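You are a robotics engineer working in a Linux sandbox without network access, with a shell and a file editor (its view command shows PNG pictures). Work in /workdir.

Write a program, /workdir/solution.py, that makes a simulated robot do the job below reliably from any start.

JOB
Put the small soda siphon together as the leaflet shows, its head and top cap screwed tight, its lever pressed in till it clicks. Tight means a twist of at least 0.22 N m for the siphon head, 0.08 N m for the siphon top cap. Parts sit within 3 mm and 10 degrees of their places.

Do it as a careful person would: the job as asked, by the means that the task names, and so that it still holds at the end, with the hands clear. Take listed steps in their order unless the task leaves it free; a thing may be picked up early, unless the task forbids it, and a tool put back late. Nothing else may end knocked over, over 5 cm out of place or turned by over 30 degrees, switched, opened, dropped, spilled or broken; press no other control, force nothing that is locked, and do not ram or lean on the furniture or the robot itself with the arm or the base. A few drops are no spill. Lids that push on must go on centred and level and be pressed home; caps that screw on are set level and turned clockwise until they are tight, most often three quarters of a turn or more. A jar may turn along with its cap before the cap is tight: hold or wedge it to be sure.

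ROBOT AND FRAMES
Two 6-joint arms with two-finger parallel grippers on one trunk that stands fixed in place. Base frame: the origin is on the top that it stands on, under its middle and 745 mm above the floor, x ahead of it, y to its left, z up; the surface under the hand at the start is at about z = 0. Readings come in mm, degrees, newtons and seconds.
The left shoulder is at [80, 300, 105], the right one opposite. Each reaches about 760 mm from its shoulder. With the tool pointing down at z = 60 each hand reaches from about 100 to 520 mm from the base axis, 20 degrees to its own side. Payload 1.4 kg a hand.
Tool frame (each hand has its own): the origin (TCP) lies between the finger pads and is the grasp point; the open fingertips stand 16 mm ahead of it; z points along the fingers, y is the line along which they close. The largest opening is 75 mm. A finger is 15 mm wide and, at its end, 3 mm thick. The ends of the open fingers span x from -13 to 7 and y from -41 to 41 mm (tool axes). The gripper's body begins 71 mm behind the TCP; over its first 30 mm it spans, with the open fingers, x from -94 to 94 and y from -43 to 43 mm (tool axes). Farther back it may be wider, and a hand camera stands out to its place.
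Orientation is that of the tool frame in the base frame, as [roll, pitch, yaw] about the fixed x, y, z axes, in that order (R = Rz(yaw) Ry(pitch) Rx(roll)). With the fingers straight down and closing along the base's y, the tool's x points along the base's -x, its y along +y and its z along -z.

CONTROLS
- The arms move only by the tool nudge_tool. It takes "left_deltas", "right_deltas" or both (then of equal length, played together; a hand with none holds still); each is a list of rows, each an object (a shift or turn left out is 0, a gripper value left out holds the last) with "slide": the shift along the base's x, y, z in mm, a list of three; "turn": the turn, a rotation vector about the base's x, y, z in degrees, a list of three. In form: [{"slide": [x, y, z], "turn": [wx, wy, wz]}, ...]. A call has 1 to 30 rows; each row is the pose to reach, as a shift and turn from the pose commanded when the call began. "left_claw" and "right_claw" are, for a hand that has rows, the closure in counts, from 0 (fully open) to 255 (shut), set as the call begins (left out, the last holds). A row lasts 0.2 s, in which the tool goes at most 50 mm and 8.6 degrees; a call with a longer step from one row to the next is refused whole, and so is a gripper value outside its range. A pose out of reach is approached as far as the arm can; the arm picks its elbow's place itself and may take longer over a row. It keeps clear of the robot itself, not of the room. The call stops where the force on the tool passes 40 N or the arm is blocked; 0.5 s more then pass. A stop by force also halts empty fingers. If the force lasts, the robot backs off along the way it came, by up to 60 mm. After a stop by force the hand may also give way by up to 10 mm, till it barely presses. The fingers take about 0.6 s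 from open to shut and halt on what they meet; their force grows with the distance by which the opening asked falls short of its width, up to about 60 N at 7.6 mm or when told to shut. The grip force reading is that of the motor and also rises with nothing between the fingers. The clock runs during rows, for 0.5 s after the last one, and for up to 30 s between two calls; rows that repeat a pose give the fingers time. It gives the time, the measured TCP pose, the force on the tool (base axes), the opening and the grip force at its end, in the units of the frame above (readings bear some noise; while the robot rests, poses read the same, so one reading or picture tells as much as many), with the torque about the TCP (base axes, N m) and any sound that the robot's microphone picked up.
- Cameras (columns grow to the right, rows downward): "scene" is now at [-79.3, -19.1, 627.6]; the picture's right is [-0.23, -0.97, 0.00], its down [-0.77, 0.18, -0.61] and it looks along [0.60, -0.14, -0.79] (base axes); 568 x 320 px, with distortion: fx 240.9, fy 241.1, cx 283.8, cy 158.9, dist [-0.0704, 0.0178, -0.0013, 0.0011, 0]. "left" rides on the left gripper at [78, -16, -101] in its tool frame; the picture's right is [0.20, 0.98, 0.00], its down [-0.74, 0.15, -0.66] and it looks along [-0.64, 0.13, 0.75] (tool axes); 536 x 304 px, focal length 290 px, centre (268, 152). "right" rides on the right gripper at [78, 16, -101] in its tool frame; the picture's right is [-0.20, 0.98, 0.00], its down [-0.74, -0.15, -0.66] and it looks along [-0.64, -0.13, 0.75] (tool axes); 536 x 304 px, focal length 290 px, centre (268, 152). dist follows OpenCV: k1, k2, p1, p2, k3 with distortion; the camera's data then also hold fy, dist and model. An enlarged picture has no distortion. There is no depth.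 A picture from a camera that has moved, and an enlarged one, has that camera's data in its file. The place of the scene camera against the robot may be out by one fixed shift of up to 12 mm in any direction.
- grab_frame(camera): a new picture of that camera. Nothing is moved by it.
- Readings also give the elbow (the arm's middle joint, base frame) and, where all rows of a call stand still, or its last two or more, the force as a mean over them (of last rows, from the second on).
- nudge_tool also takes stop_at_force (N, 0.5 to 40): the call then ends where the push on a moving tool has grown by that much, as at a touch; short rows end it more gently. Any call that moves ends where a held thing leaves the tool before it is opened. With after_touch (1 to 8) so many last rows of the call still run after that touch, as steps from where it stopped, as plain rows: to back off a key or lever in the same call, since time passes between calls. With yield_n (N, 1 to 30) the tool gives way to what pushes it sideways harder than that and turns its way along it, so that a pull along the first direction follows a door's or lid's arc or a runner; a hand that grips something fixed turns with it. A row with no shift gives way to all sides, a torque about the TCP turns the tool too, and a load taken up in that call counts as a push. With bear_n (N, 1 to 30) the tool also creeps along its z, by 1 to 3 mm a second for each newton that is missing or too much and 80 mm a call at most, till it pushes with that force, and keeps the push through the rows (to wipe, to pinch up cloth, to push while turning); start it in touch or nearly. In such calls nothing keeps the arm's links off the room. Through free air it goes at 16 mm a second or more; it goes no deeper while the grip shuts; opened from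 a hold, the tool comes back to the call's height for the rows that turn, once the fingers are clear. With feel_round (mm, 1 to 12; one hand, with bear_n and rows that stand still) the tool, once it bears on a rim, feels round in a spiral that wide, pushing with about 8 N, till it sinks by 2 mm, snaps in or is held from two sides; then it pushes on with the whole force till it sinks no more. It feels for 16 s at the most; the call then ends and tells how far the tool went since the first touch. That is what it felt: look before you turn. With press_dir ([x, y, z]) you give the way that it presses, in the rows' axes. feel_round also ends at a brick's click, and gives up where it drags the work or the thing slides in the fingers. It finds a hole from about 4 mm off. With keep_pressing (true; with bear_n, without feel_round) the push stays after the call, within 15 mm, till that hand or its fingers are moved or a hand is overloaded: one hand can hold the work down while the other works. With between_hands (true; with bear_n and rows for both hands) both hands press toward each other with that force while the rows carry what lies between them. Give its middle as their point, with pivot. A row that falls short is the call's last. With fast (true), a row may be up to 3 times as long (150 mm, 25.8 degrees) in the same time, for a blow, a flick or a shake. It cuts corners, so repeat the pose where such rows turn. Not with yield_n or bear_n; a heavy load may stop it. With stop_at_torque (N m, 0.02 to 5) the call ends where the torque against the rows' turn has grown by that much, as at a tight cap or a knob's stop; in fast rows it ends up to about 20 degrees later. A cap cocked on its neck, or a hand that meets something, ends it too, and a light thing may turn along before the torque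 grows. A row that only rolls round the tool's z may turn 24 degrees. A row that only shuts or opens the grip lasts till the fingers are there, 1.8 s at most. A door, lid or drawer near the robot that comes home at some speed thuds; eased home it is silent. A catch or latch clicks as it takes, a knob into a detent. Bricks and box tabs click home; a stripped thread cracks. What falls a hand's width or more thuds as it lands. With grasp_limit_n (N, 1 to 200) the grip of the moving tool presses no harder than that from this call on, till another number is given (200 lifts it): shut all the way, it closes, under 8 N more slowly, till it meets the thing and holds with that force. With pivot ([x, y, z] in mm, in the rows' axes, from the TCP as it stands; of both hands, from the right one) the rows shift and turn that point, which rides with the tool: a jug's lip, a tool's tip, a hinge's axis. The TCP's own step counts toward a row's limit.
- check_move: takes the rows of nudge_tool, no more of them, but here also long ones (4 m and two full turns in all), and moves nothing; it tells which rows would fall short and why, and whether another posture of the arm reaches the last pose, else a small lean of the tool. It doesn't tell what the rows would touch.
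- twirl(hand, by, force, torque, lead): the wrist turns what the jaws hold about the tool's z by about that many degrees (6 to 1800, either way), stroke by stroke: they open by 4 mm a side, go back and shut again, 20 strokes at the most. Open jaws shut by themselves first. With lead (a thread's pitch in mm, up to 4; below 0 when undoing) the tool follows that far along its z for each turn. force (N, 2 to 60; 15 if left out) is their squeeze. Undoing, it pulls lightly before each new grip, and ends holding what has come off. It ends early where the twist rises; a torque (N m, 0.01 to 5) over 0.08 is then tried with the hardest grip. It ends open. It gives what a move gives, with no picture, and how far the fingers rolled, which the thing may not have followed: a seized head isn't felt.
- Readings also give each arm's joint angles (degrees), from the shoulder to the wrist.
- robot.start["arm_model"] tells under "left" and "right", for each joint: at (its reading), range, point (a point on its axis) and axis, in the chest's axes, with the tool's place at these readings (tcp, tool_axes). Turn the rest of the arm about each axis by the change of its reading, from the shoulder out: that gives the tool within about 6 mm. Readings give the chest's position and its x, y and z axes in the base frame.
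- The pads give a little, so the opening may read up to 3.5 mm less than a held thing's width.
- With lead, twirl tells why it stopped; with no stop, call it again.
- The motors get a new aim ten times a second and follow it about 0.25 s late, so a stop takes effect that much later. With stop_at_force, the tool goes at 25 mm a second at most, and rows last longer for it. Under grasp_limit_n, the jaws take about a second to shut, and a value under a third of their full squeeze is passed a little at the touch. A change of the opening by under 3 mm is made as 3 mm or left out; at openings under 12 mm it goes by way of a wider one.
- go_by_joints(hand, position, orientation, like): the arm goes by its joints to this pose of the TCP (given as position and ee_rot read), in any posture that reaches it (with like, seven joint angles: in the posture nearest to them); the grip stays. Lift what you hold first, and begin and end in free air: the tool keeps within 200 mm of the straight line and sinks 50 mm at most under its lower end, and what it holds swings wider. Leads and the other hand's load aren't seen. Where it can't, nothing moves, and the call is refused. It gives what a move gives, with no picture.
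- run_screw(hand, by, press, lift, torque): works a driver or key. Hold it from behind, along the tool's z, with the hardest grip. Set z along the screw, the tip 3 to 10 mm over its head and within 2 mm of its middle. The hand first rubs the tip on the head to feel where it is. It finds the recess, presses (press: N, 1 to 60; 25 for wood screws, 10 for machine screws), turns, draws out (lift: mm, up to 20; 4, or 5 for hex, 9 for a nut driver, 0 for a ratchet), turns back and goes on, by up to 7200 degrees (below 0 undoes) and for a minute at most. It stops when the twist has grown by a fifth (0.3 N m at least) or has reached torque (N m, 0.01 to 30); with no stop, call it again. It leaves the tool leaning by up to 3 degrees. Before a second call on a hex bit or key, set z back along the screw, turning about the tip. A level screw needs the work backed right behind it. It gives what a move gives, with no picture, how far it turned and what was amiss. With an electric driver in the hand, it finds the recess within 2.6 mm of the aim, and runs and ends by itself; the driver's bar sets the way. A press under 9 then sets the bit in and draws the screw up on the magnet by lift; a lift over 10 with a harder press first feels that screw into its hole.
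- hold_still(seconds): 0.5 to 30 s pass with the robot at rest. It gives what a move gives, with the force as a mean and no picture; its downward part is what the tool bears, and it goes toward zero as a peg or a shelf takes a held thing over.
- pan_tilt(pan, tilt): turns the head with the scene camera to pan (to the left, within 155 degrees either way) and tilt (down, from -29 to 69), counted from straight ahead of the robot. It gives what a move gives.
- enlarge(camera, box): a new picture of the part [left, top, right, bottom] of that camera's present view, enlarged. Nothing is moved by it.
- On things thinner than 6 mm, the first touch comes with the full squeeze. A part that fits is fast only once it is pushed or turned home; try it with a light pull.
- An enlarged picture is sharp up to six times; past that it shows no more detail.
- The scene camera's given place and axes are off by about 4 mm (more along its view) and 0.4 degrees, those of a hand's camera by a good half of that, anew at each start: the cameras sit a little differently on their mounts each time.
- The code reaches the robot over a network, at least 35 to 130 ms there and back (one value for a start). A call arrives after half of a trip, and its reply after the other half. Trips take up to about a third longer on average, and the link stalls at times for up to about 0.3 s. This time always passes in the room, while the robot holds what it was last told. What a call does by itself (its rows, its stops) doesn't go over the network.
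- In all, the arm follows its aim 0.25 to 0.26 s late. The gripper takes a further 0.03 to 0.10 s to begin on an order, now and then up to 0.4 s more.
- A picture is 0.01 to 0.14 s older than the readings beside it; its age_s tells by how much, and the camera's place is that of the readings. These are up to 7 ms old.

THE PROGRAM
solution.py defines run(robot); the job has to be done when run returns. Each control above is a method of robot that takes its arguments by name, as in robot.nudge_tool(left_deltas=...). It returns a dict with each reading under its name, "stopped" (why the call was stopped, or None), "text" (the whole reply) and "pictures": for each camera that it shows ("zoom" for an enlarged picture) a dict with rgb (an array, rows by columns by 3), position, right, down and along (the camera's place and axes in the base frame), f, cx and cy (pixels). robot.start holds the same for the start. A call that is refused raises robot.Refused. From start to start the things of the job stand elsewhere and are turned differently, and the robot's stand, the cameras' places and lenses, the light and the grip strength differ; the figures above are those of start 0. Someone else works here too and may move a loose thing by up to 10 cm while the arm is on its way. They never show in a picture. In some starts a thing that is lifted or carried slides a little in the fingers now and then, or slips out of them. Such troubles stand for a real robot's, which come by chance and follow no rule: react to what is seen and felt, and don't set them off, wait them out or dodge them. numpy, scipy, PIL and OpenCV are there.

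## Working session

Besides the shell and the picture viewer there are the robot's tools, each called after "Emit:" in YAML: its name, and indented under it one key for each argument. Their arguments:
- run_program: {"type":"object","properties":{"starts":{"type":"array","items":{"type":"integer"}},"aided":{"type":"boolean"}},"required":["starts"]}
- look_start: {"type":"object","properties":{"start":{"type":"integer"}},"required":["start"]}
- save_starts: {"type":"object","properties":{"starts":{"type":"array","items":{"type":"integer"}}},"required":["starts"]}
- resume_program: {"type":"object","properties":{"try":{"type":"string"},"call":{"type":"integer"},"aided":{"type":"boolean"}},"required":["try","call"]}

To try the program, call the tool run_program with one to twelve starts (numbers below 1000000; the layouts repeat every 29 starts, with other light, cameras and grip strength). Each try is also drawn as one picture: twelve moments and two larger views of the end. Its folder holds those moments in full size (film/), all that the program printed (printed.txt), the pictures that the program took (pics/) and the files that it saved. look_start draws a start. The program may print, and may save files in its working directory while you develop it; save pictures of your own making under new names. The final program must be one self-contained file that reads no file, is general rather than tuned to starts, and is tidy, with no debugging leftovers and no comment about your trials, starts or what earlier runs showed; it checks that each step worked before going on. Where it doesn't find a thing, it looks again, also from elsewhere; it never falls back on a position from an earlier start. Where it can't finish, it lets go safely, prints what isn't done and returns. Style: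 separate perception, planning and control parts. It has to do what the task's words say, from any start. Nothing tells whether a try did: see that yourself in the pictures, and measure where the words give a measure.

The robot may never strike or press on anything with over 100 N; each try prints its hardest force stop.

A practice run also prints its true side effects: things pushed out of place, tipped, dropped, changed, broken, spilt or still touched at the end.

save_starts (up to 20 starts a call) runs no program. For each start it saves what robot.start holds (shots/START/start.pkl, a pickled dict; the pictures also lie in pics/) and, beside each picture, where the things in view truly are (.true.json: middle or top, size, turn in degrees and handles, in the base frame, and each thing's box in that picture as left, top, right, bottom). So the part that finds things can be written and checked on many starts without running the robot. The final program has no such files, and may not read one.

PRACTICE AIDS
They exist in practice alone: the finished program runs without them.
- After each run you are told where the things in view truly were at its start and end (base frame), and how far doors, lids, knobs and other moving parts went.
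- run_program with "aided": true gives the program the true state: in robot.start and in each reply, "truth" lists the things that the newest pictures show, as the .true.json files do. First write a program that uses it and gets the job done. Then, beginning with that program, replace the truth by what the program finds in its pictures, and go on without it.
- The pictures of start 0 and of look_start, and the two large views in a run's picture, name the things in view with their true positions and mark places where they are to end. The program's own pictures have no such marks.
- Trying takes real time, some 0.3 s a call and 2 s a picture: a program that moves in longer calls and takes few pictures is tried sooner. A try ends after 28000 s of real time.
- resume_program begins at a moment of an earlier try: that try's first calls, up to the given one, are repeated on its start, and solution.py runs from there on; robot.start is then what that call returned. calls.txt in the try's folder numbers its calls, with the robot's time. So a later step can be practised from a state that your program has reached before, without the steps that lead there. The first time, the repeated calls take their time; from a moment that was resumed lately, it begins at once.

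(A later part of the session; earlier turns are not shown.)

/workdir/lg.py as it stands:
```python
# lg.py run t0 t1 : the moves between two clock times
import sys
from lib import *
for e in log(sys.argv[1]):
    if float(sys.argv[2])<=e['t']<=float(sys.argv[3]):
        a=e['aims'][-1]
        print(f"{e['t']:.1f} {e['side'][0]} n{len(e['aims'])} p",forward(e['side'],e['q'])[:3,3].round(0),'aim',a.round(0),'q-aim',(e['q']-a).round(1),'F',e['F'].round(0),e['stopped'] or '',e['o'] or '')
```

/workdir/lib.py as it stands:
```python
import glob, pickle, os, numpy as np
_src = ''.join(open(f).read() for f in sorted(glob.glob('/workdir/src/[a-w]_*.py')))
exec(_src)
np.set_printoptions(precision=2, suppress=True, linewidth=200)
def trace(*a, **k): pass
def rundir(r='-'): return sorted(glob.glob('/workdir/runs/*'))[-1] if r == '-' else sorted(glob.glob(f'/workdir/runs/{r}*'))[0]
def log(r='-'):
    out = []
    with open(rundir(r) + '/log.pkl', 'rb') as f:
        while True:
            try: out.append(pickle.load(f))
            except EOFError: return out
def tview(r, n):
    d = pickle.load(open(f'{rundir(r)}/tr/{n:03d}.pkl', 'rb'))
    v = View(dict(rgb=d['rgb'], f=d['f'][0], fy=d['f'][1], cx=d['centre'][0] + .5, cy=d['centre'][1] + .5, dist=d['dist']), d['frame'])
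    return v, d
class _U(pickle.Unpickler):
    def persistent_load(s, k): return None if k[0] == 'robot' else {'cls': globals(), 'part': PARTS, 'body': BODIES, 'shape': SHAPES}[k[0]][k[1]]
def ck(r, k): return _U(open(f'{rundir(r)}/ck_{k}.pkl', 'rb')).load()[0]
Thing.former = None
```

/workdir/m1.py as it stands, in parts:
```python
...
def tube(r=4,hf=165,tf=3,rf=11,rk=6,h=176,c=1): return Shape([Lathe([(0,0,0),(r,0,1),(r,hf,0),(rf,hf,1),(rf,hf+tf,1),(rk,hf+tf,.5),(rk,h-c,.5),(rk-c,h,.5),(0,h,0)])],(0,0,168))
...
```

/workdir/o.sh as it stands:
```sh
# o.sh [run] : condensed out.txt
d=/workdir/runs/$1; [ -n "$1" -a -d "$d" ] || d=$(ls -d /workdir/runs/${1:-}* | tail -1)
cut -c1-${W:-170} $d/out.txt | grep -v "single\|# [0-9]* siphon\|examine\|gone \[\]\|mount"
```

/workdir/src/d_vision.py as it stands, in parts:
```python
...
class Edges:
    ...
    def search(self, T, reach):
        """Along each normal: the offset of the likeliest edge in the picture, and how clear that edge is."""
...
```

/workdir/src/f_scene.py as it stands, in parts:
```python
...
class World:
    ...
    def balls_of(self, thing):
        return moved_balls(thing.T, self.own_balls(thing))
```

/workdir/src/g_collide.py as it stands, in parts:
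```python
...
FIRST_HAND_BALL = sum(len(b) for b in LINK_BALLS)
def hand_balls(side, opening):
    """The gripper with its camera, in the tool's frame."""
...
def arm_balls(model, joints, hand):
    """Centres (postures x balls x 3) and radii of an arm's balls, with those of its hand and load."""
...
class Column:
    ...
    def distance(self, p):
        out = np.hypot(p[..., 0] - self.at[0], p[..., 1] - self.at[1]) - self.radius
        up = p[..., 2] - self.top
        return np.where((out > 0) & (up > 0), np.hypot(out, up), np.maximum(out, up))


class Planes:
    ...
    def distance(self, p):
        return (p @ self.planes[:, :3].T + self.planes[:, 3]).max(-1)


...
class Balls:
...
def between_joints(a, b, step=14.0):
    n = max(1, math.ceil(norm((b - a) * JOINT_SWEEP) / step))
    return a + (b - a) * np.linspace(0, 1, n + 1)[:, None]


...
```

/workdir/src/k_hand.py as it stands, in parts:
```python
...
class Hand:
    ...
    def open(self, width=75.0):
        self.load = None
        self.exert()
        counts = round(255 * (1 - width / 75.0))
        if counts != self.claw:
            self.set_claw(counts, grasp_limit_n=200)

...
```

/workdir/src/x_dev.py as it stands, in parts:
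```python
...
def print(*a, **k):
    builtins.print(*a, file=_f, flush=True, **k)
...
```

```bash
cd /workdir; cat > p2.py <<'EOF'
import glob, re, collections, numpy as np
seat = collections.defaultdict(list); desc = []; tube = []
for f in sorted(glob.glob('runs/0[5-7]*/out.txt')):
    for l in open(f):
        m = re.match(r'seated (\w+) \(array\(\[([^\]]*)\]', l)
        if m: seat[m.group(1)].append([float(v) for v in m.group(2).split(',')])
        elif l.startswith('seated'): print(f, l.strip())
        m = re.match(r'descend (35|185) foot \[([^\]]*)\]', l)
        if m: desc.append((int(m.group(1)), *[float(v) for v in m.group(2).split()]))
        m = re.search(r'sight tube (\S+)', l)
        if m: tube.append(float(m.group(1)))
for k, v in seat.items(): print(k, len(v), np.percentile(np.array(v)[:, 2], [0, 5, 50, 95, 100]).round(1))
d = np.array(desc)
for h in (35, 185): print(h, np.percentile(d[d[:, 0] == h][:, 3], [0, 5, 25, 50, 75, 95, 99, 100]))
print(np.percentile(tube, [0, 2, 5, 10, 25, 50]))
EOF
python3 p2.py; cat ed.py; W=200 sh o.sh 071_start32 | awk '/STEP 7/{f=1} /STEP 8/{f=0} f' | head -120
```

```text
seal 56 [-6.1 -0.1  0.3  0.7  0.9]
tube 55 [-2.7 -2.6 -0.2  0.2  0.2]
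head 52 [-1.1 -0.6  0.5  1.   1.3]
plunger 50 [-0.4 -0.   0.4  0.7  2.2]
lever 48 [-0.4 -0.2  0.6  1.4  1.7]
spring 47 [-1.4 -0.9  0.1  1.4  1.8]
cap 46 [-0.1  0.   0.4  0.8  1. ]
35 [33.52   34.7675 35.535  37.25   39.005  46.563  50.8834 51.64  ]
185 [182.05   183.5375 184.6    185.27   185.8525 188.7725 189.5745 192.63  ]
[0.35   0.4512 0.5    0.53   0.59   0.66  ]
def sub(f, a, b, n=1):
    p = '/workdir/src/' + f + '.py'; s = open(p).read()
    assert s.count(a) >= 1 and (n == 0 or s.count(a) == n), (f, a[:60], s.count(a))
    open(p, 'w').write(s.replace(a, b))
def cut(f, a, b, new):
    """replace from the start of a up to (not including) b; b=None: to the end"""
    p = '/workdir/src/' + f + '.py'; s = open(p).read()
    assert s.count(a) == 1, (f, a[:60], s.count(a))
    i = s.index(a); j = len(s) if b is None else s.index(b, i + 1)
    open(p, 'w').write(s[:i] + new + s[j:])
===== STEP 7 put the lever in place: call 386 clock 556.2 real 555 cpu 48
lever merits [ 45.  43.  40.  33. -99. -99. -99. -99. -99. -99. -99. -99. -99. -99. -99. -99. -99. -99. -99. -99. -99. -99. -99. -99. -99. -99. -99. -99. -99.  37.  41.  43.  45.  45.  46.  45.]
  # 103 sight lever 0.75 n188 [ 463.64 -229.71   -1.21] axis [-0.92 -0.01]
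approach lever right 3 merit 44 lean 36 [  7.61  19.71 110.78  15.41 -12.26 -13.72]
  # 104 sight lever 0.76 n231 [ 462.18 -231.92    0.34] axis [-0.78 -0.43]
  # 105 sight lever 0.73 n302 [ 461.17 -231.02   -0.25] axis [-0.49 -0.49]
at grasp t570.8 right p [ 482.57 -220.9    17.91] lag [-0.42 -1.08  0.26] E [ 0.35  0.24 -0.51 -0.06] F [-1.1 -1.9 -0.4] M [0.03 0.   0.06] w 35.0 0.0 None {}
lifted t574.9 right p [ 480.58 -221.03   38.02] lag [-2.02 -0.74 -4.86] E [-0.92 -0.4   1.69  0.01] F [ 4.6  1.1 -3.8] M [ 0.   -0.11 -0.02] w 12.9 38.0 None {}
  # 106 inspect lever 0.69 n225 [ 459.51 -231.64   20.25] axis [-0.18 -0.45]
   in hand change [-0.45 -0.86 -0.37] [-0.14 -0.13 -0.38]
  # 107 inspect lever 0.68 n227 [236.02 -15.29 257.47] axis [-0.44  0.4 ]
   in hand change [ 0.49  0.01 -0.45] [ 0.09  0.22 -0.05]
  # 108 sight bottle 0.73 n92 [242.54 -11.92  -1.45] axis [ 0.1  -0.65]
  # 109 sight bottle 0.72 n107 [239.23 -13.63   0.06] axis [-0.17 -0.08]
  hover 0 [ -0.     1.01 248.69]
   compare [-1.48  0.07  0.98] [-0.41  0.06 -0.23] [0.72 0.65]
  foot [ -1.48   1.08 249.67] bias [-1.4   0.02  0.83]
  hover 0 [ -0.11  -0.35 245.73]
   compare [-0.66  0.44  0.03] [ 0.03  0.   -0.06] [0.7  0.59]
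  foot [ -0.77   0.09 245.75] bias [-2.04  0.43  0.86]
  hover 2 [  0.1   -0.47 246.08]
descend 238 foot [  0.46   0.03 238.46] t606.9 right p [262.46  -2.78 255.25] lag [ 0.61 -0.17 -0.89] E [-0.15 -0.01  0.35  0.01] F [0.2 1.6 1.8] M [-0.03  0.01  0.02] w 12.9 38.8 None {}
descend 235.5 foot [  0.34  -0.15 235.1 ] t607.9 right p [262.36  -2.93 251.85] lag [ 0.63 -0.42 -1.79] E [-0.25 -0.16  0.63  0.  ] F [2.8 5.3 6.2] M [-0.14  0.02  0.  ] w 12.9 38.1 None {}
  hover 0 [  0.5    0.14 235.47]
   compare [ 0.59 -0.53 -0.01] [ 0.2   0.02 -0.05] [0.7  0.72]
  foot [  1.09  -0.38 235.46] bias [-1.44 -0.15  0.9 ]
  hover 0 [  0.28  -0.32 233.4 ]
descend 226.5 foot [  1.92   2.55 231.31] t617.9 right p [263.14  -0.06 248.57] lag [1.73 2.12 6.94] E [ 0.68  0.54 -1.85  0.02] F [2.1 3.6 6.9] M [-0.02  0.05  0.03] w 12.9 38.7 None {}
  hover 0 [  0.12  -0.56 234.7 ]
descend 226.5 foot [  0.98   0.52 231.06] t623.0 right p [262.21  -2.11 248.32] lag [ 1.08 -0.23  6.68] E [ 0.76  0.7  -2.1   0.04] F [0.1 1.3 5.7] M [-0.04  0.1  -0.03] w 12.9 38.8 None {}
  hover 4 [ -0.46  -0.24 234.36]
descend 226.5 foot [  0.17   0.74 230.94] t638.1 right p [261.3   -1.79 248.24] lag [-0.16  0.16  6.88] E [ 0.73  0.86 -2.32  0.03] F [1.  1.  4.6] M [-0.08  0.03 -0.02] w 12.9 38.2 None {}
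  hover 0 [ -0.68  -0.58 234.16]
   compare [ 0.16  0.03 -0.09] [ 0.13  0.2  -0.11] [0.71 0.71]
  foot [ -0.52  -0.56 234.07] bias [-1.22 -0.18  0.76]
  hover 0 [ -0.24  -0.32 233.91]
descend 226.5 foot [  0.41   0.46 230.76] t648.6 right p [261.37  -2.08 248.15] lag [-0.35 -0.21  6.41] E [ 0.82  0.8  -2.21  0.05] F [0.7 2.5 5.5] M [-0.11  0.12 -0.01] w 12.9 38.4 None {}
  hover 0 [  0.06   0.22 234.79]
descend 226.5 foot [  0.46   0.53 231.16] t653.7 right p [261.42  -2.01 248.55] lag [-0.31 -0.05  6.88] E [ 0.95  0.95 -2.33  0.07] F [0.3 2.3 5.1] M [-0.1   0.11  0.02] w 12.9 38.5 None {}
  hover 0 [ -0.12  -0.44 234.44]
descend 226.5 foot [  0.46   0.53 230.92] t658.8 right p [261.32  -1.91 248.35] lag [-0.13 -0.29  6.65] E [ 0.75  0.83 -2.26  0.  ] F [0.2 0.4 5.1] M [-0.1   0.07 -0.02] w 12.9 38.1 None {}
  hover 0 [  0.33   0.27 234.98]
   compare [-0.4  -0.1  -0.18] [-0.18 -0.11 -0.04] [0.69 0.71]
  foot [ -0.07   0.17 234.8 ] bias [-1.62 -0.27  0.57]
  hover 2 [ -1.04  -0.04 234.96]
descend 226.5 foot [ -0.03   1.03 230.86] t674.6 right p [261.31  -1.37 248.43] lag [0.22 0.06 6.51] E [ 0.55  1.07 -2.18  0.02] F [1.8 0.9 5. ] M [-0.01  0.06 -0.02] w 12.9 38.7 None {}
  hover 0 [ -0.64   0.3  234.03]
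descend 226.5 foot [ -0.36   1.18 230.71] t679.7 right p [261.    -1.14 248.2 ] lag [0.26 0.14 6.19] E [ 0.61  1.1  -2.03  0.  ] F [2.3 0.6 4.7] M [-0.08  0.04  0.01] w 12.9 38.1 None {}
  hover 0 [ -0.67   0.38 235.62]
descend 226.5 foot [ -0.56   0.61 230.66] t684.9 right p [260.79  -1.82 248.23] lag [-0.   -0.35  6.49] E [ 0.58  1.08 -2.24  0.03] F [1.  1.  3.6] M [-0.07  0.03 -0.01] w 12.9 38.6 None {}
  hover 0 [ -0.46   0.57 235.4 ]
   compare [ 0.59  0.5  -0.17] [ 0.3   0.39 -0.04] [0.67 0.64]
  foot [  0.13   1.07 235.23] bias [-0.97  0.17  0.32]
  hover 0 [ -0.18  -0.52 235.04]
descend 226.5 foot [  0.22  -0.44 230.49] t695.6 right p [260.93  -3.34 248.28] lag [ 0.04 -0.54  6.71] E [ 0.87  0.9  -2.27  0.02] F [0.2 0.3 4.4] M [-0.04  0.12  0.04] w 12.9 38.4 None {}
  hover 2 [  0.06  -0.61 235.56]
descend 226.5 foot [  0.17  -0.6  229.99] t705.7 right p [260.84  -3.32 247.68] lag [-0.32  0.12  6.1 ] E [ 1.07  0.85 -2.    0.03] F [2.  1.8 4.5] M [-0.12  0.13  0.  ] w 12.9 38.3 None {}
  hover 0 [ -0.18  -1.06 234.68]
descend 226.5 foot [  0.12  -1.16 230.37] t710.8 right p [260.84  -3.84 247.99] lag [-0.26 -0.54  6.44] E [ 1.27  1.19 -2.16  0.05] F [0.  1.6 4.4] M [-0.04  0.1   0.  ] w 12.9 38.0 None {}
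  hover 0 [ -0.21  -0.89 235.08]
   compare [-0.53 -0.31  0.6 ] [-0.4  -0.09 -0.05] [0.7  0.71]
  foot [ -0.73  -1.2  235.68] bias [-1.49 -0.11  0.84]
  hover 0 [  0.87  -0.2  234.3 ]
descend 226.5 foot [  1.05   0.51 230.94] t721.9 right p [262.09  -2.   248.28] lag [ 0.1  -0.25  7.31] E [ 0.85  1.12 -2.43  0.02] F [-0.1  0.3  4.4] M [-0.07  0.1  -0.03] w 12.9 38.8 None {}
  hover 1 [  1.02  -0.33 233.05]
descend 226.5 foot [  1.52   1.01 230.92] t729.6 right p [262.57  -1.53 248.26] lag [ 0.39 -0.15  8.48] E [ 0.8   1.16 -2.78 -0.02] F [0.9 5.5 8.2] M [-0.12  0.1  -0.01] w 12.9 38.1 None {}
  hover 0 [  0.88  -0.2  233.18]
descend 226.5 foot [  1.49   0.89 230.79] t734.7 right p [262.53  -1.67 248.16] lag [ 0.28 -0.28  8.04] E [ 0.63  0.97 -2.67 -0.05] F [0.2 1.5 5.1] M [-0.11  0.09 -0.01] w 12.9 38.4 None {}
  hover 0 [  0.09  -0.36 233.48]
   compare [ 0.26 -0.44 -0.09] [-0.02  0.06  0.14] [0.69 0.71]
  foot [  0.35  -0.8  233.39] bias [-1.26 -0.48  0.72]
  hover 1 [ -0.14   0.48 235.28]
descend 226.5 foot [  0.33   1.02 230.91] t748.0 right p [261.31  -1.18 248.23] lag [-0.76 -0.96  6.67] E [ 1.08  0.96 -2.32 -0.03] F [0.4 1.5 3.4] M [-0.12  0.13  0.05] w 12.9 38.5 None {}
  hover 1 [  0.46   0.91 235.23]
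descend 226.5 foot [  0.94   1.04 230.9 ] t755.5 right p [261.9   -1.2  248.25] lag [-0.42 -1.32  8.1 ] E [ 1.13  1.14 -2.81 -0.01] F [0.2 0.  4.2] M [-0.04  0.18  0.05] w 12.9 37.9 None {}
  hover 1 [ -0.16   1.01 234.91]
descend 226.5 foot [  1.22   3.16 231.05] t763.1 right p [262.08   0.9  248.53] lag [0.05 0.53 8.35] E [ 0.87  0.93 -2.67 -0.03] F [2.2 3.2 9.3] M [-0.1   0.15  0.02] w 12.9 38.4 None {}
Trouble: the lever does not go in
  # 142 inspect lever 0.70 n227 [241.59 -14.24 256.53] axis [-0.23 -0.34]
   in hand change [-0.25 -0.15 -0.05] [ 0.02  0.01 -0.08]
   spin [(-151.7, 27, 0.74, 0.24), (153.9, -2, 0.26, 0.29), (83.0, -8, 0.18, 0.69), (103.9, -9, 0.13, 0.54)]
  # 144 inspect lever 0.69 n227 [242.03 -18.42 260.31] axis [-0.2  -0.35]
   in hand change [-0.17 -0.1   0.  ] [-0.21 -0.02  0.32]
  # 145 sight bottle 0.85 n83 [242.2  -11.43  -1.22] axis [ 0.15 -0.84]
  # 146 sight bottle 0.74 n109 [239.87 -15.12  -0.05] axis [-0.31 -0.06]
  hover 0 [  0.99  -1.58 249.69]
   compare [-1.76 -0.39  1.06] [-0.18  0.33 -0.09] [0.72 0.68]
  foot [ -0.78  -1.97 250.75] bias [-1.69 -0.4   0.86]
  hover 1 [ -0.01   0.16 245.82]
   compare [ 0.25 -0.06  0.13] [-0.14 -0.19 -0.06] [0.73 0.68]
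  foot [  0.23   0.09 245.96] bias [-1.46 -0.47  1.04]
  hover 0 [  0.39   0.05 245.49]
descend 238 foot [ -0.09   0.12 237.29] t801.4 right p [262.12  -4.72 253.89] lag [-0.3  -0.74 -0.34] E [0.37 0.24 0.09 0.04] F [3.3 5.5 5.9] M [-0.06  0.08  0.03] w 12.9 38.6 None {}
descend 235.5 foot [ -0.32  -0.24 235.9 ] t802.2 right p [261.89  -5.06 252.5 ] lag [-0.29 -1.25 -0.62] E [0.3  0.19 0.15 0.03] F [2.3 1.7 2.2] M [-0.03  0.03  0.  ] w 12.9 38.7 None {}
  hover 0 [ -0.05   0.13 235.13]
   compare [-0.45  0.19 -0.18] [ 0.01 -0.03  0.01] [0.7  0.73]
  foot [ -0.5    0.32 234.95] bias [-1.92 -0.28  0.88]
  hover 1 [ -0.17   0.41 234.42]
descend 226.5 foot [ -0.35   0.31 226.85] t814.0 right p [262.29  -4.69 243.63] lag [-0.39 -0.38 -0.04] E [ 0.4   0.35 -0.04  0.06] F [1.9 3.9 4.6] M [-0.03  0.01 -0.01] w 12.9 38.6 None {}
descend 222 foot [ -0.32  -0.06 222.04] t815.2 right p [262.3   -5.06 238.86] lag [-0.24 -0.84 -0.31] E [0.22 0.25 0.02 0.04] F [1.5 2.  2.4] M [-0.03  0.03 -0.01] w 12.9 38.2 None {}
press 6 foot [ -0.68  -0.62 218.96] t817.3 right p [261.91  -5.57 235.77] lag [-1.05 -1.14  0.6 ] E [ 0.37  0.44 -6.54  0.02] F [1.8 3.7 9.3] M [-0.02  0.05  0.06] w 12.9 38.2 None {}
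press 9 foot [ -0.81  -0.71 218.56] t818.8 right p [261.76  -5.61 235.37] lag [-0.58 -1.7   0.18] E [ 0.17  0.32 -9.41 -0.  ] F [ 0.6  4.8 13.1] M [-0.16  0.02 -0.11] w 12.9 38.1 None {}
press 12 foot [ -1.37  -1.81 217.46] t820.3 right p [261.22  -6.62 234.18] lag [-1.19 -2.4  -0.82] E [  0.03   0.26 -12.26  -0.01] F [-1.  -1.4  8.9] M [-0.13  0.02 -0.05] w 12.9 37.8 None {}
press 15 foot [ -1.57  -2.37 216.54] t821.7 right p [261.05  -7.1  233.19] lag [-1.63 -2.24 -1.55] E [ -0.08   0.18 -15.11  -0.02] F [-0.6 -1.2 13.3] M [-0.08  0.07 -0.03] w 12.9 37.8 None {}
  SOUND 589 snap
press 18 foot [ -1.55  -2.2  215.21] t823.1 right p [261.11  -6.9  231.78] lag [-1.19 -1.73 -2.69] E [ -0.34  -0.08 -17.65  -0.01] F [-0.3 -1.1 15.2] M [ 0.03 -0.1  -0.06] w 12.9 38.4 None {'heard': '
  # 160 seated lever 0.55 n110 [240.09 -16.17 218.64] axis [-0.2 -0.7]
seated lever (array([0.01, 0.05, 0.64]), array([-0.2, -0.7]))
```

```bash
cd /workdir; W=200 sh o.sh 071_start32 | awk '/STEP 5/{f=1} /STEP 7/{f=0} f' | grep "spin\|screwed\|STEP\|stroke\|descend"; grep -h "seated seal" runs/0[5-7]*/out.txt | grep "\-6\." ; grep -l "seated seal.*-6\." runs/0[5-7]*/out.txt; for f in runs/0[5-7]*/out.txt; do echo $f $(awk '/STEP 7/{f=1} /STEP 8/{f=0} f' $f | grep -c "descend 226.5"); done | awk '{print $2}' | sort -n | uniq -c
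```

```text
===== STEP 5 screw the head tight: call 202 clock 264.9 real 246 cpu 36
stroke head h 182.0 turn 100 [ 0.14  0.13  0.21  0.07  0.08  0.12  0.11 -0.    0.09  0.12  0.05  0.11] w 24.4 [234.23 -11.87]
stroke head h 181.2 turn 100 [ 0.06  0.15  0.03 -0.01  0.11  0.12  0.12  0.1   0.12  0.05  0.19  0.11] w 25.1 [234.23 -11.87]
stroke head h 180.4 turn 100 [ 0.11  0.09  0.15  0.09  0.07  0.17  0.15 -0.12  0.08  0.17  0.14 -0.07] w 25.1 [234.35 -11.78]
stroke head h 179.5 turn 99 [0.12 0.08 0.2  0.07 0.1  0.09 0.13 0.07 0.18 0.16 0.28 0.1 ] w 24.5 [234.23 -11.87]
stroke head h 178.7 turn 100 [ 0.08  0.08  0.17 -0.    0.1   0.04  0.17  0.08  0.09  0.09  0.08  0.09] w 24.4 [234.25 -11.88]
stroke head h 177.9 turn 99 [0.16 0.06 0.31 0.1  0.11 0.02 0.24 0.07 0.11 0.08 0.18 0.07] w 24.9 [234.25 -11.88]
stroke head h 177.1 turn 100 [0.13 0.08 0.24 0.08 0.12 0.12 0.13 0.11 0.1  0.11 0.1  0.09] w 25.2 [234.13 -11.88]
stroke head h 176.2 turn 99 [ 0.08  0.14  0.13 -0.03  0.08  0.03  0.15  0.05  0.12  0.06  0.24  0.06] w 24.9 [234.13 -11.98]
stroke head h 175.4 turn 100 [ 0.16  0.08  0.22  0.18  0.02  0.1   0.04 -0.07  0.09  0.04  0.17  0.05] w 24.4 [234.03 -11.88]
stroke head h 174.6 turn 100 [ 0.19  0.1   0.33  0.15  0.05  0.08  0.06 -0.    0.09  0.13  0.08  0.07] w 24.5 [234.03 -11.88]
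stroke head h 173.7 turn 99 [0.07 0.03 0.11 0.08 0.1  0.08 0.21 0.02 0.29 0.24 0.46 0.16] w 24.9 [234.13 -11.87]
stroke head h 172.9 turn 31 [0.49 0.46 0.51 0.49] w 24.9 [234.35 -11.87]
stroke head h 172.8 turn 31 [0.35 0.34 0.42 0.29] w 24.9 [234.91 -11.98]
   spin [(-143.8, 37, 0.61, 0.28), (-110.0, -13, 0.22, 0.23), (159.0, -12, 0.2, 0.47), (-70.2, -14, 0.19, 0.24)]
screwed [235.02 -12.05 172.05] -144.2277557473649
===== STEP 6 put the plunger in place: call 336 clock 490.5 real 501 cpu 40
descend 226.5 foot [ -0.03   0.48 225.75] t549.0 left p [233.79 -11.11 263.07] lag [-0.14  0.36 -2.01] E [-0.15  0.05  0.43  0.03] F [ 0.4 -1.3  1.5] M [0.02 0.03 0.  ] w 4.3 23.1 None {}
descend 209 foot [  0.11   0.09 208.78] t550.7 left p [233.91 -11.44 246.1 ] lag [ 0.25  0.19 -1.39] E [-0.15  0.01  0.36  0.04] F [ 1.2 -0.9  0.1] M [-0.04  0.02  0.02] w 4.3 22.4 None {}
seated seal (array([-0.02, -0.02, -6.08]), array([0.  , 0.07]))
runs/052_start10/out.txt
     28 0
     38 1
      1 2
      3 3
      3 4
      2 7
      1 19
```

```bash
cd /workdir; W=170 sh o.sh 071_start32 | awk '/STEP 6/{f=1} /STEP 7/{f=0} f'; grep "sight bottle" runs/071_start32/out.txt; python3 lg.py 071_start32 549 600 | cut -c1-220 | head -70
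```

```text
===== STEP 6 put the plunger in place: call 336 clock 490.5 real 501 cpu 40
  # 86 sight plunger 0.79 n150 [ 130.79 -236.26   -0.37] axis [0.62 0.93]
approach plunger left 7 merit 26 lean 47 [-73.85  43.19  68.6   35.2   41.31  52.78]
  # 87 sight plunger 0.88 n72 [ 133.44 -232.04    2.57] axis [2.   2.61]
  # 88 sight plunger 0.67 n196 [ 131.13 -235.77    0.1 ] axis [0.36 0.62]
at grasp t516.9 left p [ 135.16 -229.69   41.35] lag [2.92 0.23 3.03] E [-0.62 -0.41 -0.74  0.01] F [-4.   9.5 -1.3] M [-0.03 -0.08  0.15] w 26.9 0.0 None {}
lifted t522.0 left p [ 133.59 -228.02   58.6 ] lag [ 0.48  1.49 -5.8 ] E [ 0.19  0.46  0.78 -0.01] F [-0.5  1.2 -0.9] M [-0.05  0.   -0.01] w 4.3 22.2 None {}
  # 89 inspect plunger 0.62 n160 [ 129.43 -233.71   20.22] axis [0.72 0.61]
   in hand change [-0.45 -1.55  0.5 ] [-1.81  0.33 -2.52]
  # 90 inspect plunger 0.64 n164 [233.85 -11.82 244.46] axis [ 0.6  -0.81]
   in hand change [ 0.09  0.79 -0.08] [ 0.3   0.04 -0.82]
  # 91 sight bottle 0.71 n80 [235.39 -14.91  -0.43] axis [-0.13  0.06]
  # 92 sight bottle 0.70 n164 [235.81 -14.55  -0.16] axis [0.42 0.03]
  hover 0 [  0.98   1.41 237.87]
   compare [-1.07  1.22  0.67] [0.07 0.26 0.02] [0.68 0.55]
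  foot [ -0.09   2.64 238.53] bias [-0.92  1.18  0.67]
  hover 1 [  0.86  -0.13 234.01]
   compare [-0.04 -0.05  0.01] [-0.01  0.2   0.01] [0.64 0.52]
  foot [  0.82  -0.18 234.02] bias [-0.84  1.14  0.68]
  hover 1 [ -0.4    0.22 234.35]
descend 226.5 foot [ -0.03   0.48 225.75] t549.0 left p [233.79 -11.11 263.07] lag [-0.14  0.36 -2.01] E [-0.15  0.05  0.43  0.03] F [ 0.4 -1.3  1.5] M [0.02 0.03 0.  ] w
descend 209 foot [  0.11   0.09 208.78] t550.7 left p [233.91 -11.44 246.1 ] lag [ 0.25  0.19 -1.39] E [-0.15  0.01  0.36  0.04] F [ 1.2 -0.9  0.1] M [-0.04  0.02  0.02] 
  # 102 seated plunger 0.77 n38 [236.04 -15.46 205.55] axis [0.25 0.44]
seated plunger (array([-0.06, -0.04,  0.55]), array([0.25, 0.44]))
  # 12 sight bottle 0.74 n90 [ 103.14 -154.42   13.77] axis [-2.53  2.32]
  # 19 sight bottle 0.77 n126 [ 104.32 -136.34    1.38] axis [-0.26  0.06]
  # 20 sight bottle 0.74 n133 [ 107.11 -134.17    3.94] axis [-0.69  0.14]
  # 21 sight bottle 0.66 n159 [ 106.54 -129.49   -0.4 ] axis [-0.39 -0.6 ]
  # 24 sight bottle 0.74 n136 [238.65 -17.1   -1.44] axis [-0.19  0.54]
  # 30 sight bottle 0.71 n135 [235.42 -16.63  -1.73] axis [ 0.59 -0.22]
  # 31 sight bottle 0.78 n94 [236.1   -6.7   -4.11] axis [ 0.51 -0.58]
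  # 47 sight bottle 0.81 n147 [241.73 -14.12   1.92] axis [-0.6  -0.47]
  # 63 sight bottle 0.64 n206 [240.82 -13.87   0.53] axis [-0.52 -0.15]
  # 79 sight bottle 0.74 n290 [239.39 -17.62  -2.2 ] axis [-0.69 -0.11]
  # 80 sight bottle 0.77 n200 [233.24 -14.1   -0.64] axis [0.21 0.24]
  # 91 sight bottle 0.71 n80 [235.39 -14.91  -0.43] axis [-0.13  0.06]
  # 92 sight bottle 0.70 n164 [235.81 -14.55  -0.16] axis [0.42 0.03]
  # 108 sight bottle 0.73 n92 [242.54 -11.92  -1.45] axis [ 0.1  -0.65]
  # 109 sight bottle 0.72 n107 [239.23 -13.63   0.06] axis [-0.17 -0.08]
  # 145 sight bottle 0.85 n83 [242.2  -11.43  -1.22] axis [ 0.15 -0.84]
  # 146 sight bottle 0.74 n109 [239.87 -15.12  -0.05] axis [-0.31 -0.06]
  # 166 sight bottle 0.84 n98 [239.07 -14.34  -0.97] axis [ 0.65 -0.27]
  # 167 sight bottle 0.64 n96 [241.11 -17.24  -0.14] axis [-0.   0.1]
  # 183 sight bottle 0.82 n81 [239.95 -13.39  -0.86] axis [ 0.4  -0.43]
  # 184 sight bottle 0.59 n93 [239.76 -18.31  -0.7 ] axis [0.44 0.02]
  # 199 sight bottle 0.80 n363 [241.26 -21.93  -1.21] axis [-0.19 -0.12]
  # 200 sight bottle 0.74 n143 [239.83 -16.48  -0.36] axis [0.35 0.44]
549.0 l n3 p [233. -21. 279.] aim [-62. -10.  90.  49.   1.   2.] q-aim [0.  0.2 0.  0.3 0.  0.1] F [ 0. -1.  2.]  
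550.7 l n5 p [233. -22. 262.] aim [-62. -11.  96.  45.   1.   2.] q-aim [ 0.1  0.2 -0.1  0.3  0.1  0.2] F [ 1. -1.  0.]  
551.5 l n1 p [233. -21. 262.] aim [-61. -11.  95.  45.   1.   2.] q-aim [ 0.1  0.  -0.   0.3  0.1  0.1] F [-1.  0. -1.]  
552.5 l n1 p [234. -21. 262.] aim [-61. -11.  95.  45.   1.   2.] q-aim [-0.1 -0.1  0.1 -0.  -0.6  0.2] F [-0.  2. -1.]  {'left_claw': 163, 'grasp_limit_n': 200}
554.2 l n5 p [223.   2. 284.] aim [-62. -15.  92.  51.   0.   2.] q-aim [-0.1  0.2  0.2 -0.  -0.6 -0. ] F [-1.  1. -3.]  
561.0 r n15 p [ 448. -227.   92.] aim [10. 27. 78. 64. -3. -4.] q-aim [ 0.1 -0.4  0.4  0.   0.2  0.2] F [-2.  0.  0.]  
562.5 r n1 p [ 448. -227.   92.] aim [10. 27. 78. 64. -3. -4.] q-aim [ 0.2 -0.3  0.3 -0.   0.3  0.2] F [-1. -0. -1.]  {'right_claw': 135, 'grasp_limit_n': 200}
564.5 r n6 p [ 466. -227.   62.] aim [  7.  12. 110.  24. -13. -15.] q-aim [ 0.1  0.4 -0.4  0.4  0.1  0.2] F [6. 1. 0.]  
566.3 r n4 p [ 478. -223.   43.] aim [  7.  16. 111.  20. -13. -15.] q-aim [-0.1 -0.1 -0.5  0.5  0.   0.1] F [-1. -0.  1.]  
568.3 r n5 p [ 486. -219.   21.] aim [  8.  20. 111.  15. -13. -14.] q-aim [-0.1 -0.3 -0.1  0.1 -0.  -0.2] F [-6. -2.  1.]  
569.2 r n1 p [ 485. -218.   18.] aim [  8.  20. 111.  15. -13. -14.] q-aim [-0.2 -0.1 -0.   0.2 -0.2 -0.3] F [-2. -1. -0.]  
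570.0 r n1 p [ 485. -218.   18.] aim [  8.  20. 111.  15. -12. -14.] q-aim [-0.2 -0.1 -0.   0.2 -0.1 -0.3] F [-2. -1.  0.]  
570.8 r n1 p [ 485. -217.   18.] aim [  8.  20. 111.  15. -12. -14.] q-aim [-0.2 -0.1  0.   0.2 -0.2 -0.3] F [-1. -2. -0.]  
572.5 r n1 p [ 485. -217.   19.] aim [  8.  20. 111.  15. -12. -14.] q-aim [-0.1 -0.1 -0.   0.2 -0.2 -0.3] F [0. 0. 0.]  {'right_claw': 255, 'grasp_limit_n': 45}
573.3 r n1 p [ 485. -217.   19.] aim [  8.  20. 111.  15. -12. -14.] q-aim [-0.1 -0.1 -0.   0.2 -0.2 -0.3] F [ 0.  1. -0.]  
574.9 r n5 p [ 483. -218.   39.] aim [  8.  17. 108.  21. -13. -14.] q-aim [-0.1  0.3  0.6 -0.3 -0.   0. ] F [ 5.  1. -4.]  
579.1 l n13 p [289. 300. 500.] aim [ -0. -14.  40.  80.  -0.   0.] q-aim [-0.2  0.2 -0.4  0.  -0.   0.3] F [ 0.  1. -8.]  
582.7 r n14 p [256.  -7. 277.] aim [59.  5. 66. 76. 11. 21.] q-aim [ 0.1 -0.1  0.  -0.1 -0.   0. ] F [4. 5. 8.]  
585.0 l n1 p [289. 301. 500.] aim [ -0. -14.  40.  80.  -0.   0.] q-aim [ 0.5  0.2 -0.4  0.1  0.5  0.3] F [1. 1. 0.]  {'left_claw': 0, 'grasp_limit_n': 200}
588.4 l n12 p [196.  53. 303.] aim [-62. -35. 108.  43.  -1.   2.] q-aim [-0.  -0.1  0.1  0.1 -0.5 -0.3] F [-2.  0. -3.]  
590.1 r n3 p [260.  -7. 277.] aim [58.  6. 66. 76. 10. 20.] q-aim [ 0.3 -0.3  0.5 -0.1  0.2  0.3] F [-1. -0.  0.]  
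591.4 r n3 p [262.  -6. 268.] aim [58.  5. 69. 74. 10. 20.] q-aim [-0.   0.5 -0.4  0.3  0.   0. ] F [2. 3. 2.]  
594.7 r n2 p [263.  -7. 271.] aim [57.  5. 68. 74.  9. 20.] q-aim [ 0.2 -0.   0.6 -0.4  0.1  0. ] F [-1. -1. -3.]  
595.9 r n3 p [263.  -7. 265.] aim [57.  4. 72. 71.  9. 20.] q-aim [ 0.1  0.3 -0.3  0.3  0.1 -0.1] F [0. 1. 2.]  
599.5 r n3 p [264.  -8. 274.] aim [57.  5. 68. 74.  9. 20.] q-aim [ 0.2 -0.  -0.  -0.   0.3  0. ] F [-2. -2. -4.]  
```

```bash
cd /workdir; cat > p3.py <<'EOF'
from lib import *
m = ck('071_start32', 7); w = m.world
B = Balls(w.balls_of(w.bottle))
for e in log('071_start32'):
    if 486 < e['t'] < 600:
        h = m.hands[e['side']]
        path = np.vstack([e['a0']] + list(e['aims']))
        path = np.vstack([between_joints(a, b, 5.0) for a, b in zip(path, path[1:])])
        c, r = arm_balls(h.model, path, hand_balls(h.side, e['w']))
        d = B.distance(c) - r; k, b = np.unravel_index(np.argmin(d), d.shape)
        if len(e['aims']) > 3: print(e['t'], e['side'], len(e['aims']), f'{d.min():.1f} at {k}/{len(path)} ball {b - FIRST_HAND_BALL}', c[k, b].round(), 'start', d[0].min().round(1))
EOF
python3 p3.py; ls runs/071_start32/film | head -20
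```

```text
495.4 right 14 22.3 at 11/158 ball 46 [222. -65. 146.] start 28.8
498.3 left 11 30.8 at 0/109 ball 28 [198. -31. 246.] start 30.8
501.8 right 7 233.9 at 86/87 ball -17 [  60. -297.  159.] start 237.0
506.4 left 19 26.9 at 62/144 ball 12 [216. -23. 285.] start 49.1
508.3 left 4 32.2 at 0/13 ball 12 [ 243. -101.   98.] start 32.2
510.2 left 5 41.5 at 5/27 ball 12 [ 229. -111.   73.] start 41.7
522.0 left 5 44.7 at 0/14 ball -7 [ 178. -119.  244.] start 44.7
527.1 left 18 26.6 at 127/128 ball 29 [232. -14. 272.] start 44.8
531.2 right 12 72.2 at 187/188 ball 46 [151. -42. 263.] start 233.9
550.7 left 5 -2.0 at 11/16 ball 46 [240. -16. 240.] start 7.8
554.2 left 5 2.0 at 0/17 ball 29 [224. -24. 234.] start 2.0
561.0 right 15 69.3 at 13/192 ball 46 [185. -58. 278.] start 72.2
564.5 right 6 201.2 at 6/72 ball 12 [ 341. -240.  177.] start 202.0
566.3 right 4 216.7 at 13/14 ball -17 [  91. -292.  159.] start 218.9
568.3 right 5 214.7 at 13/14 ball -17 [  94. -291.  158.] start 216.7
574.9 right 5 214.4 at 0/14 ball -17 [  95. -291.  158.] start 214.4
579.1 left 13 26.8 at 2/145 ball 29 [218.   1. 261.] start 27.2
582.7 right 14 29.5 at 139/140 ball 29 [262.  -7. 262.] start 215.6
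588.4 left 12 77.3 at 161/170 ball 29 [185.  43. 276.] start 269.7
00_0s.png
01_43s.png
02_97s.png
03_150s.png
04_216s.png
05_336s.png
06_523s.png
07_640s.png
08_768s.png
09_853s.png
10_1016s.png
11_1223s.png
```

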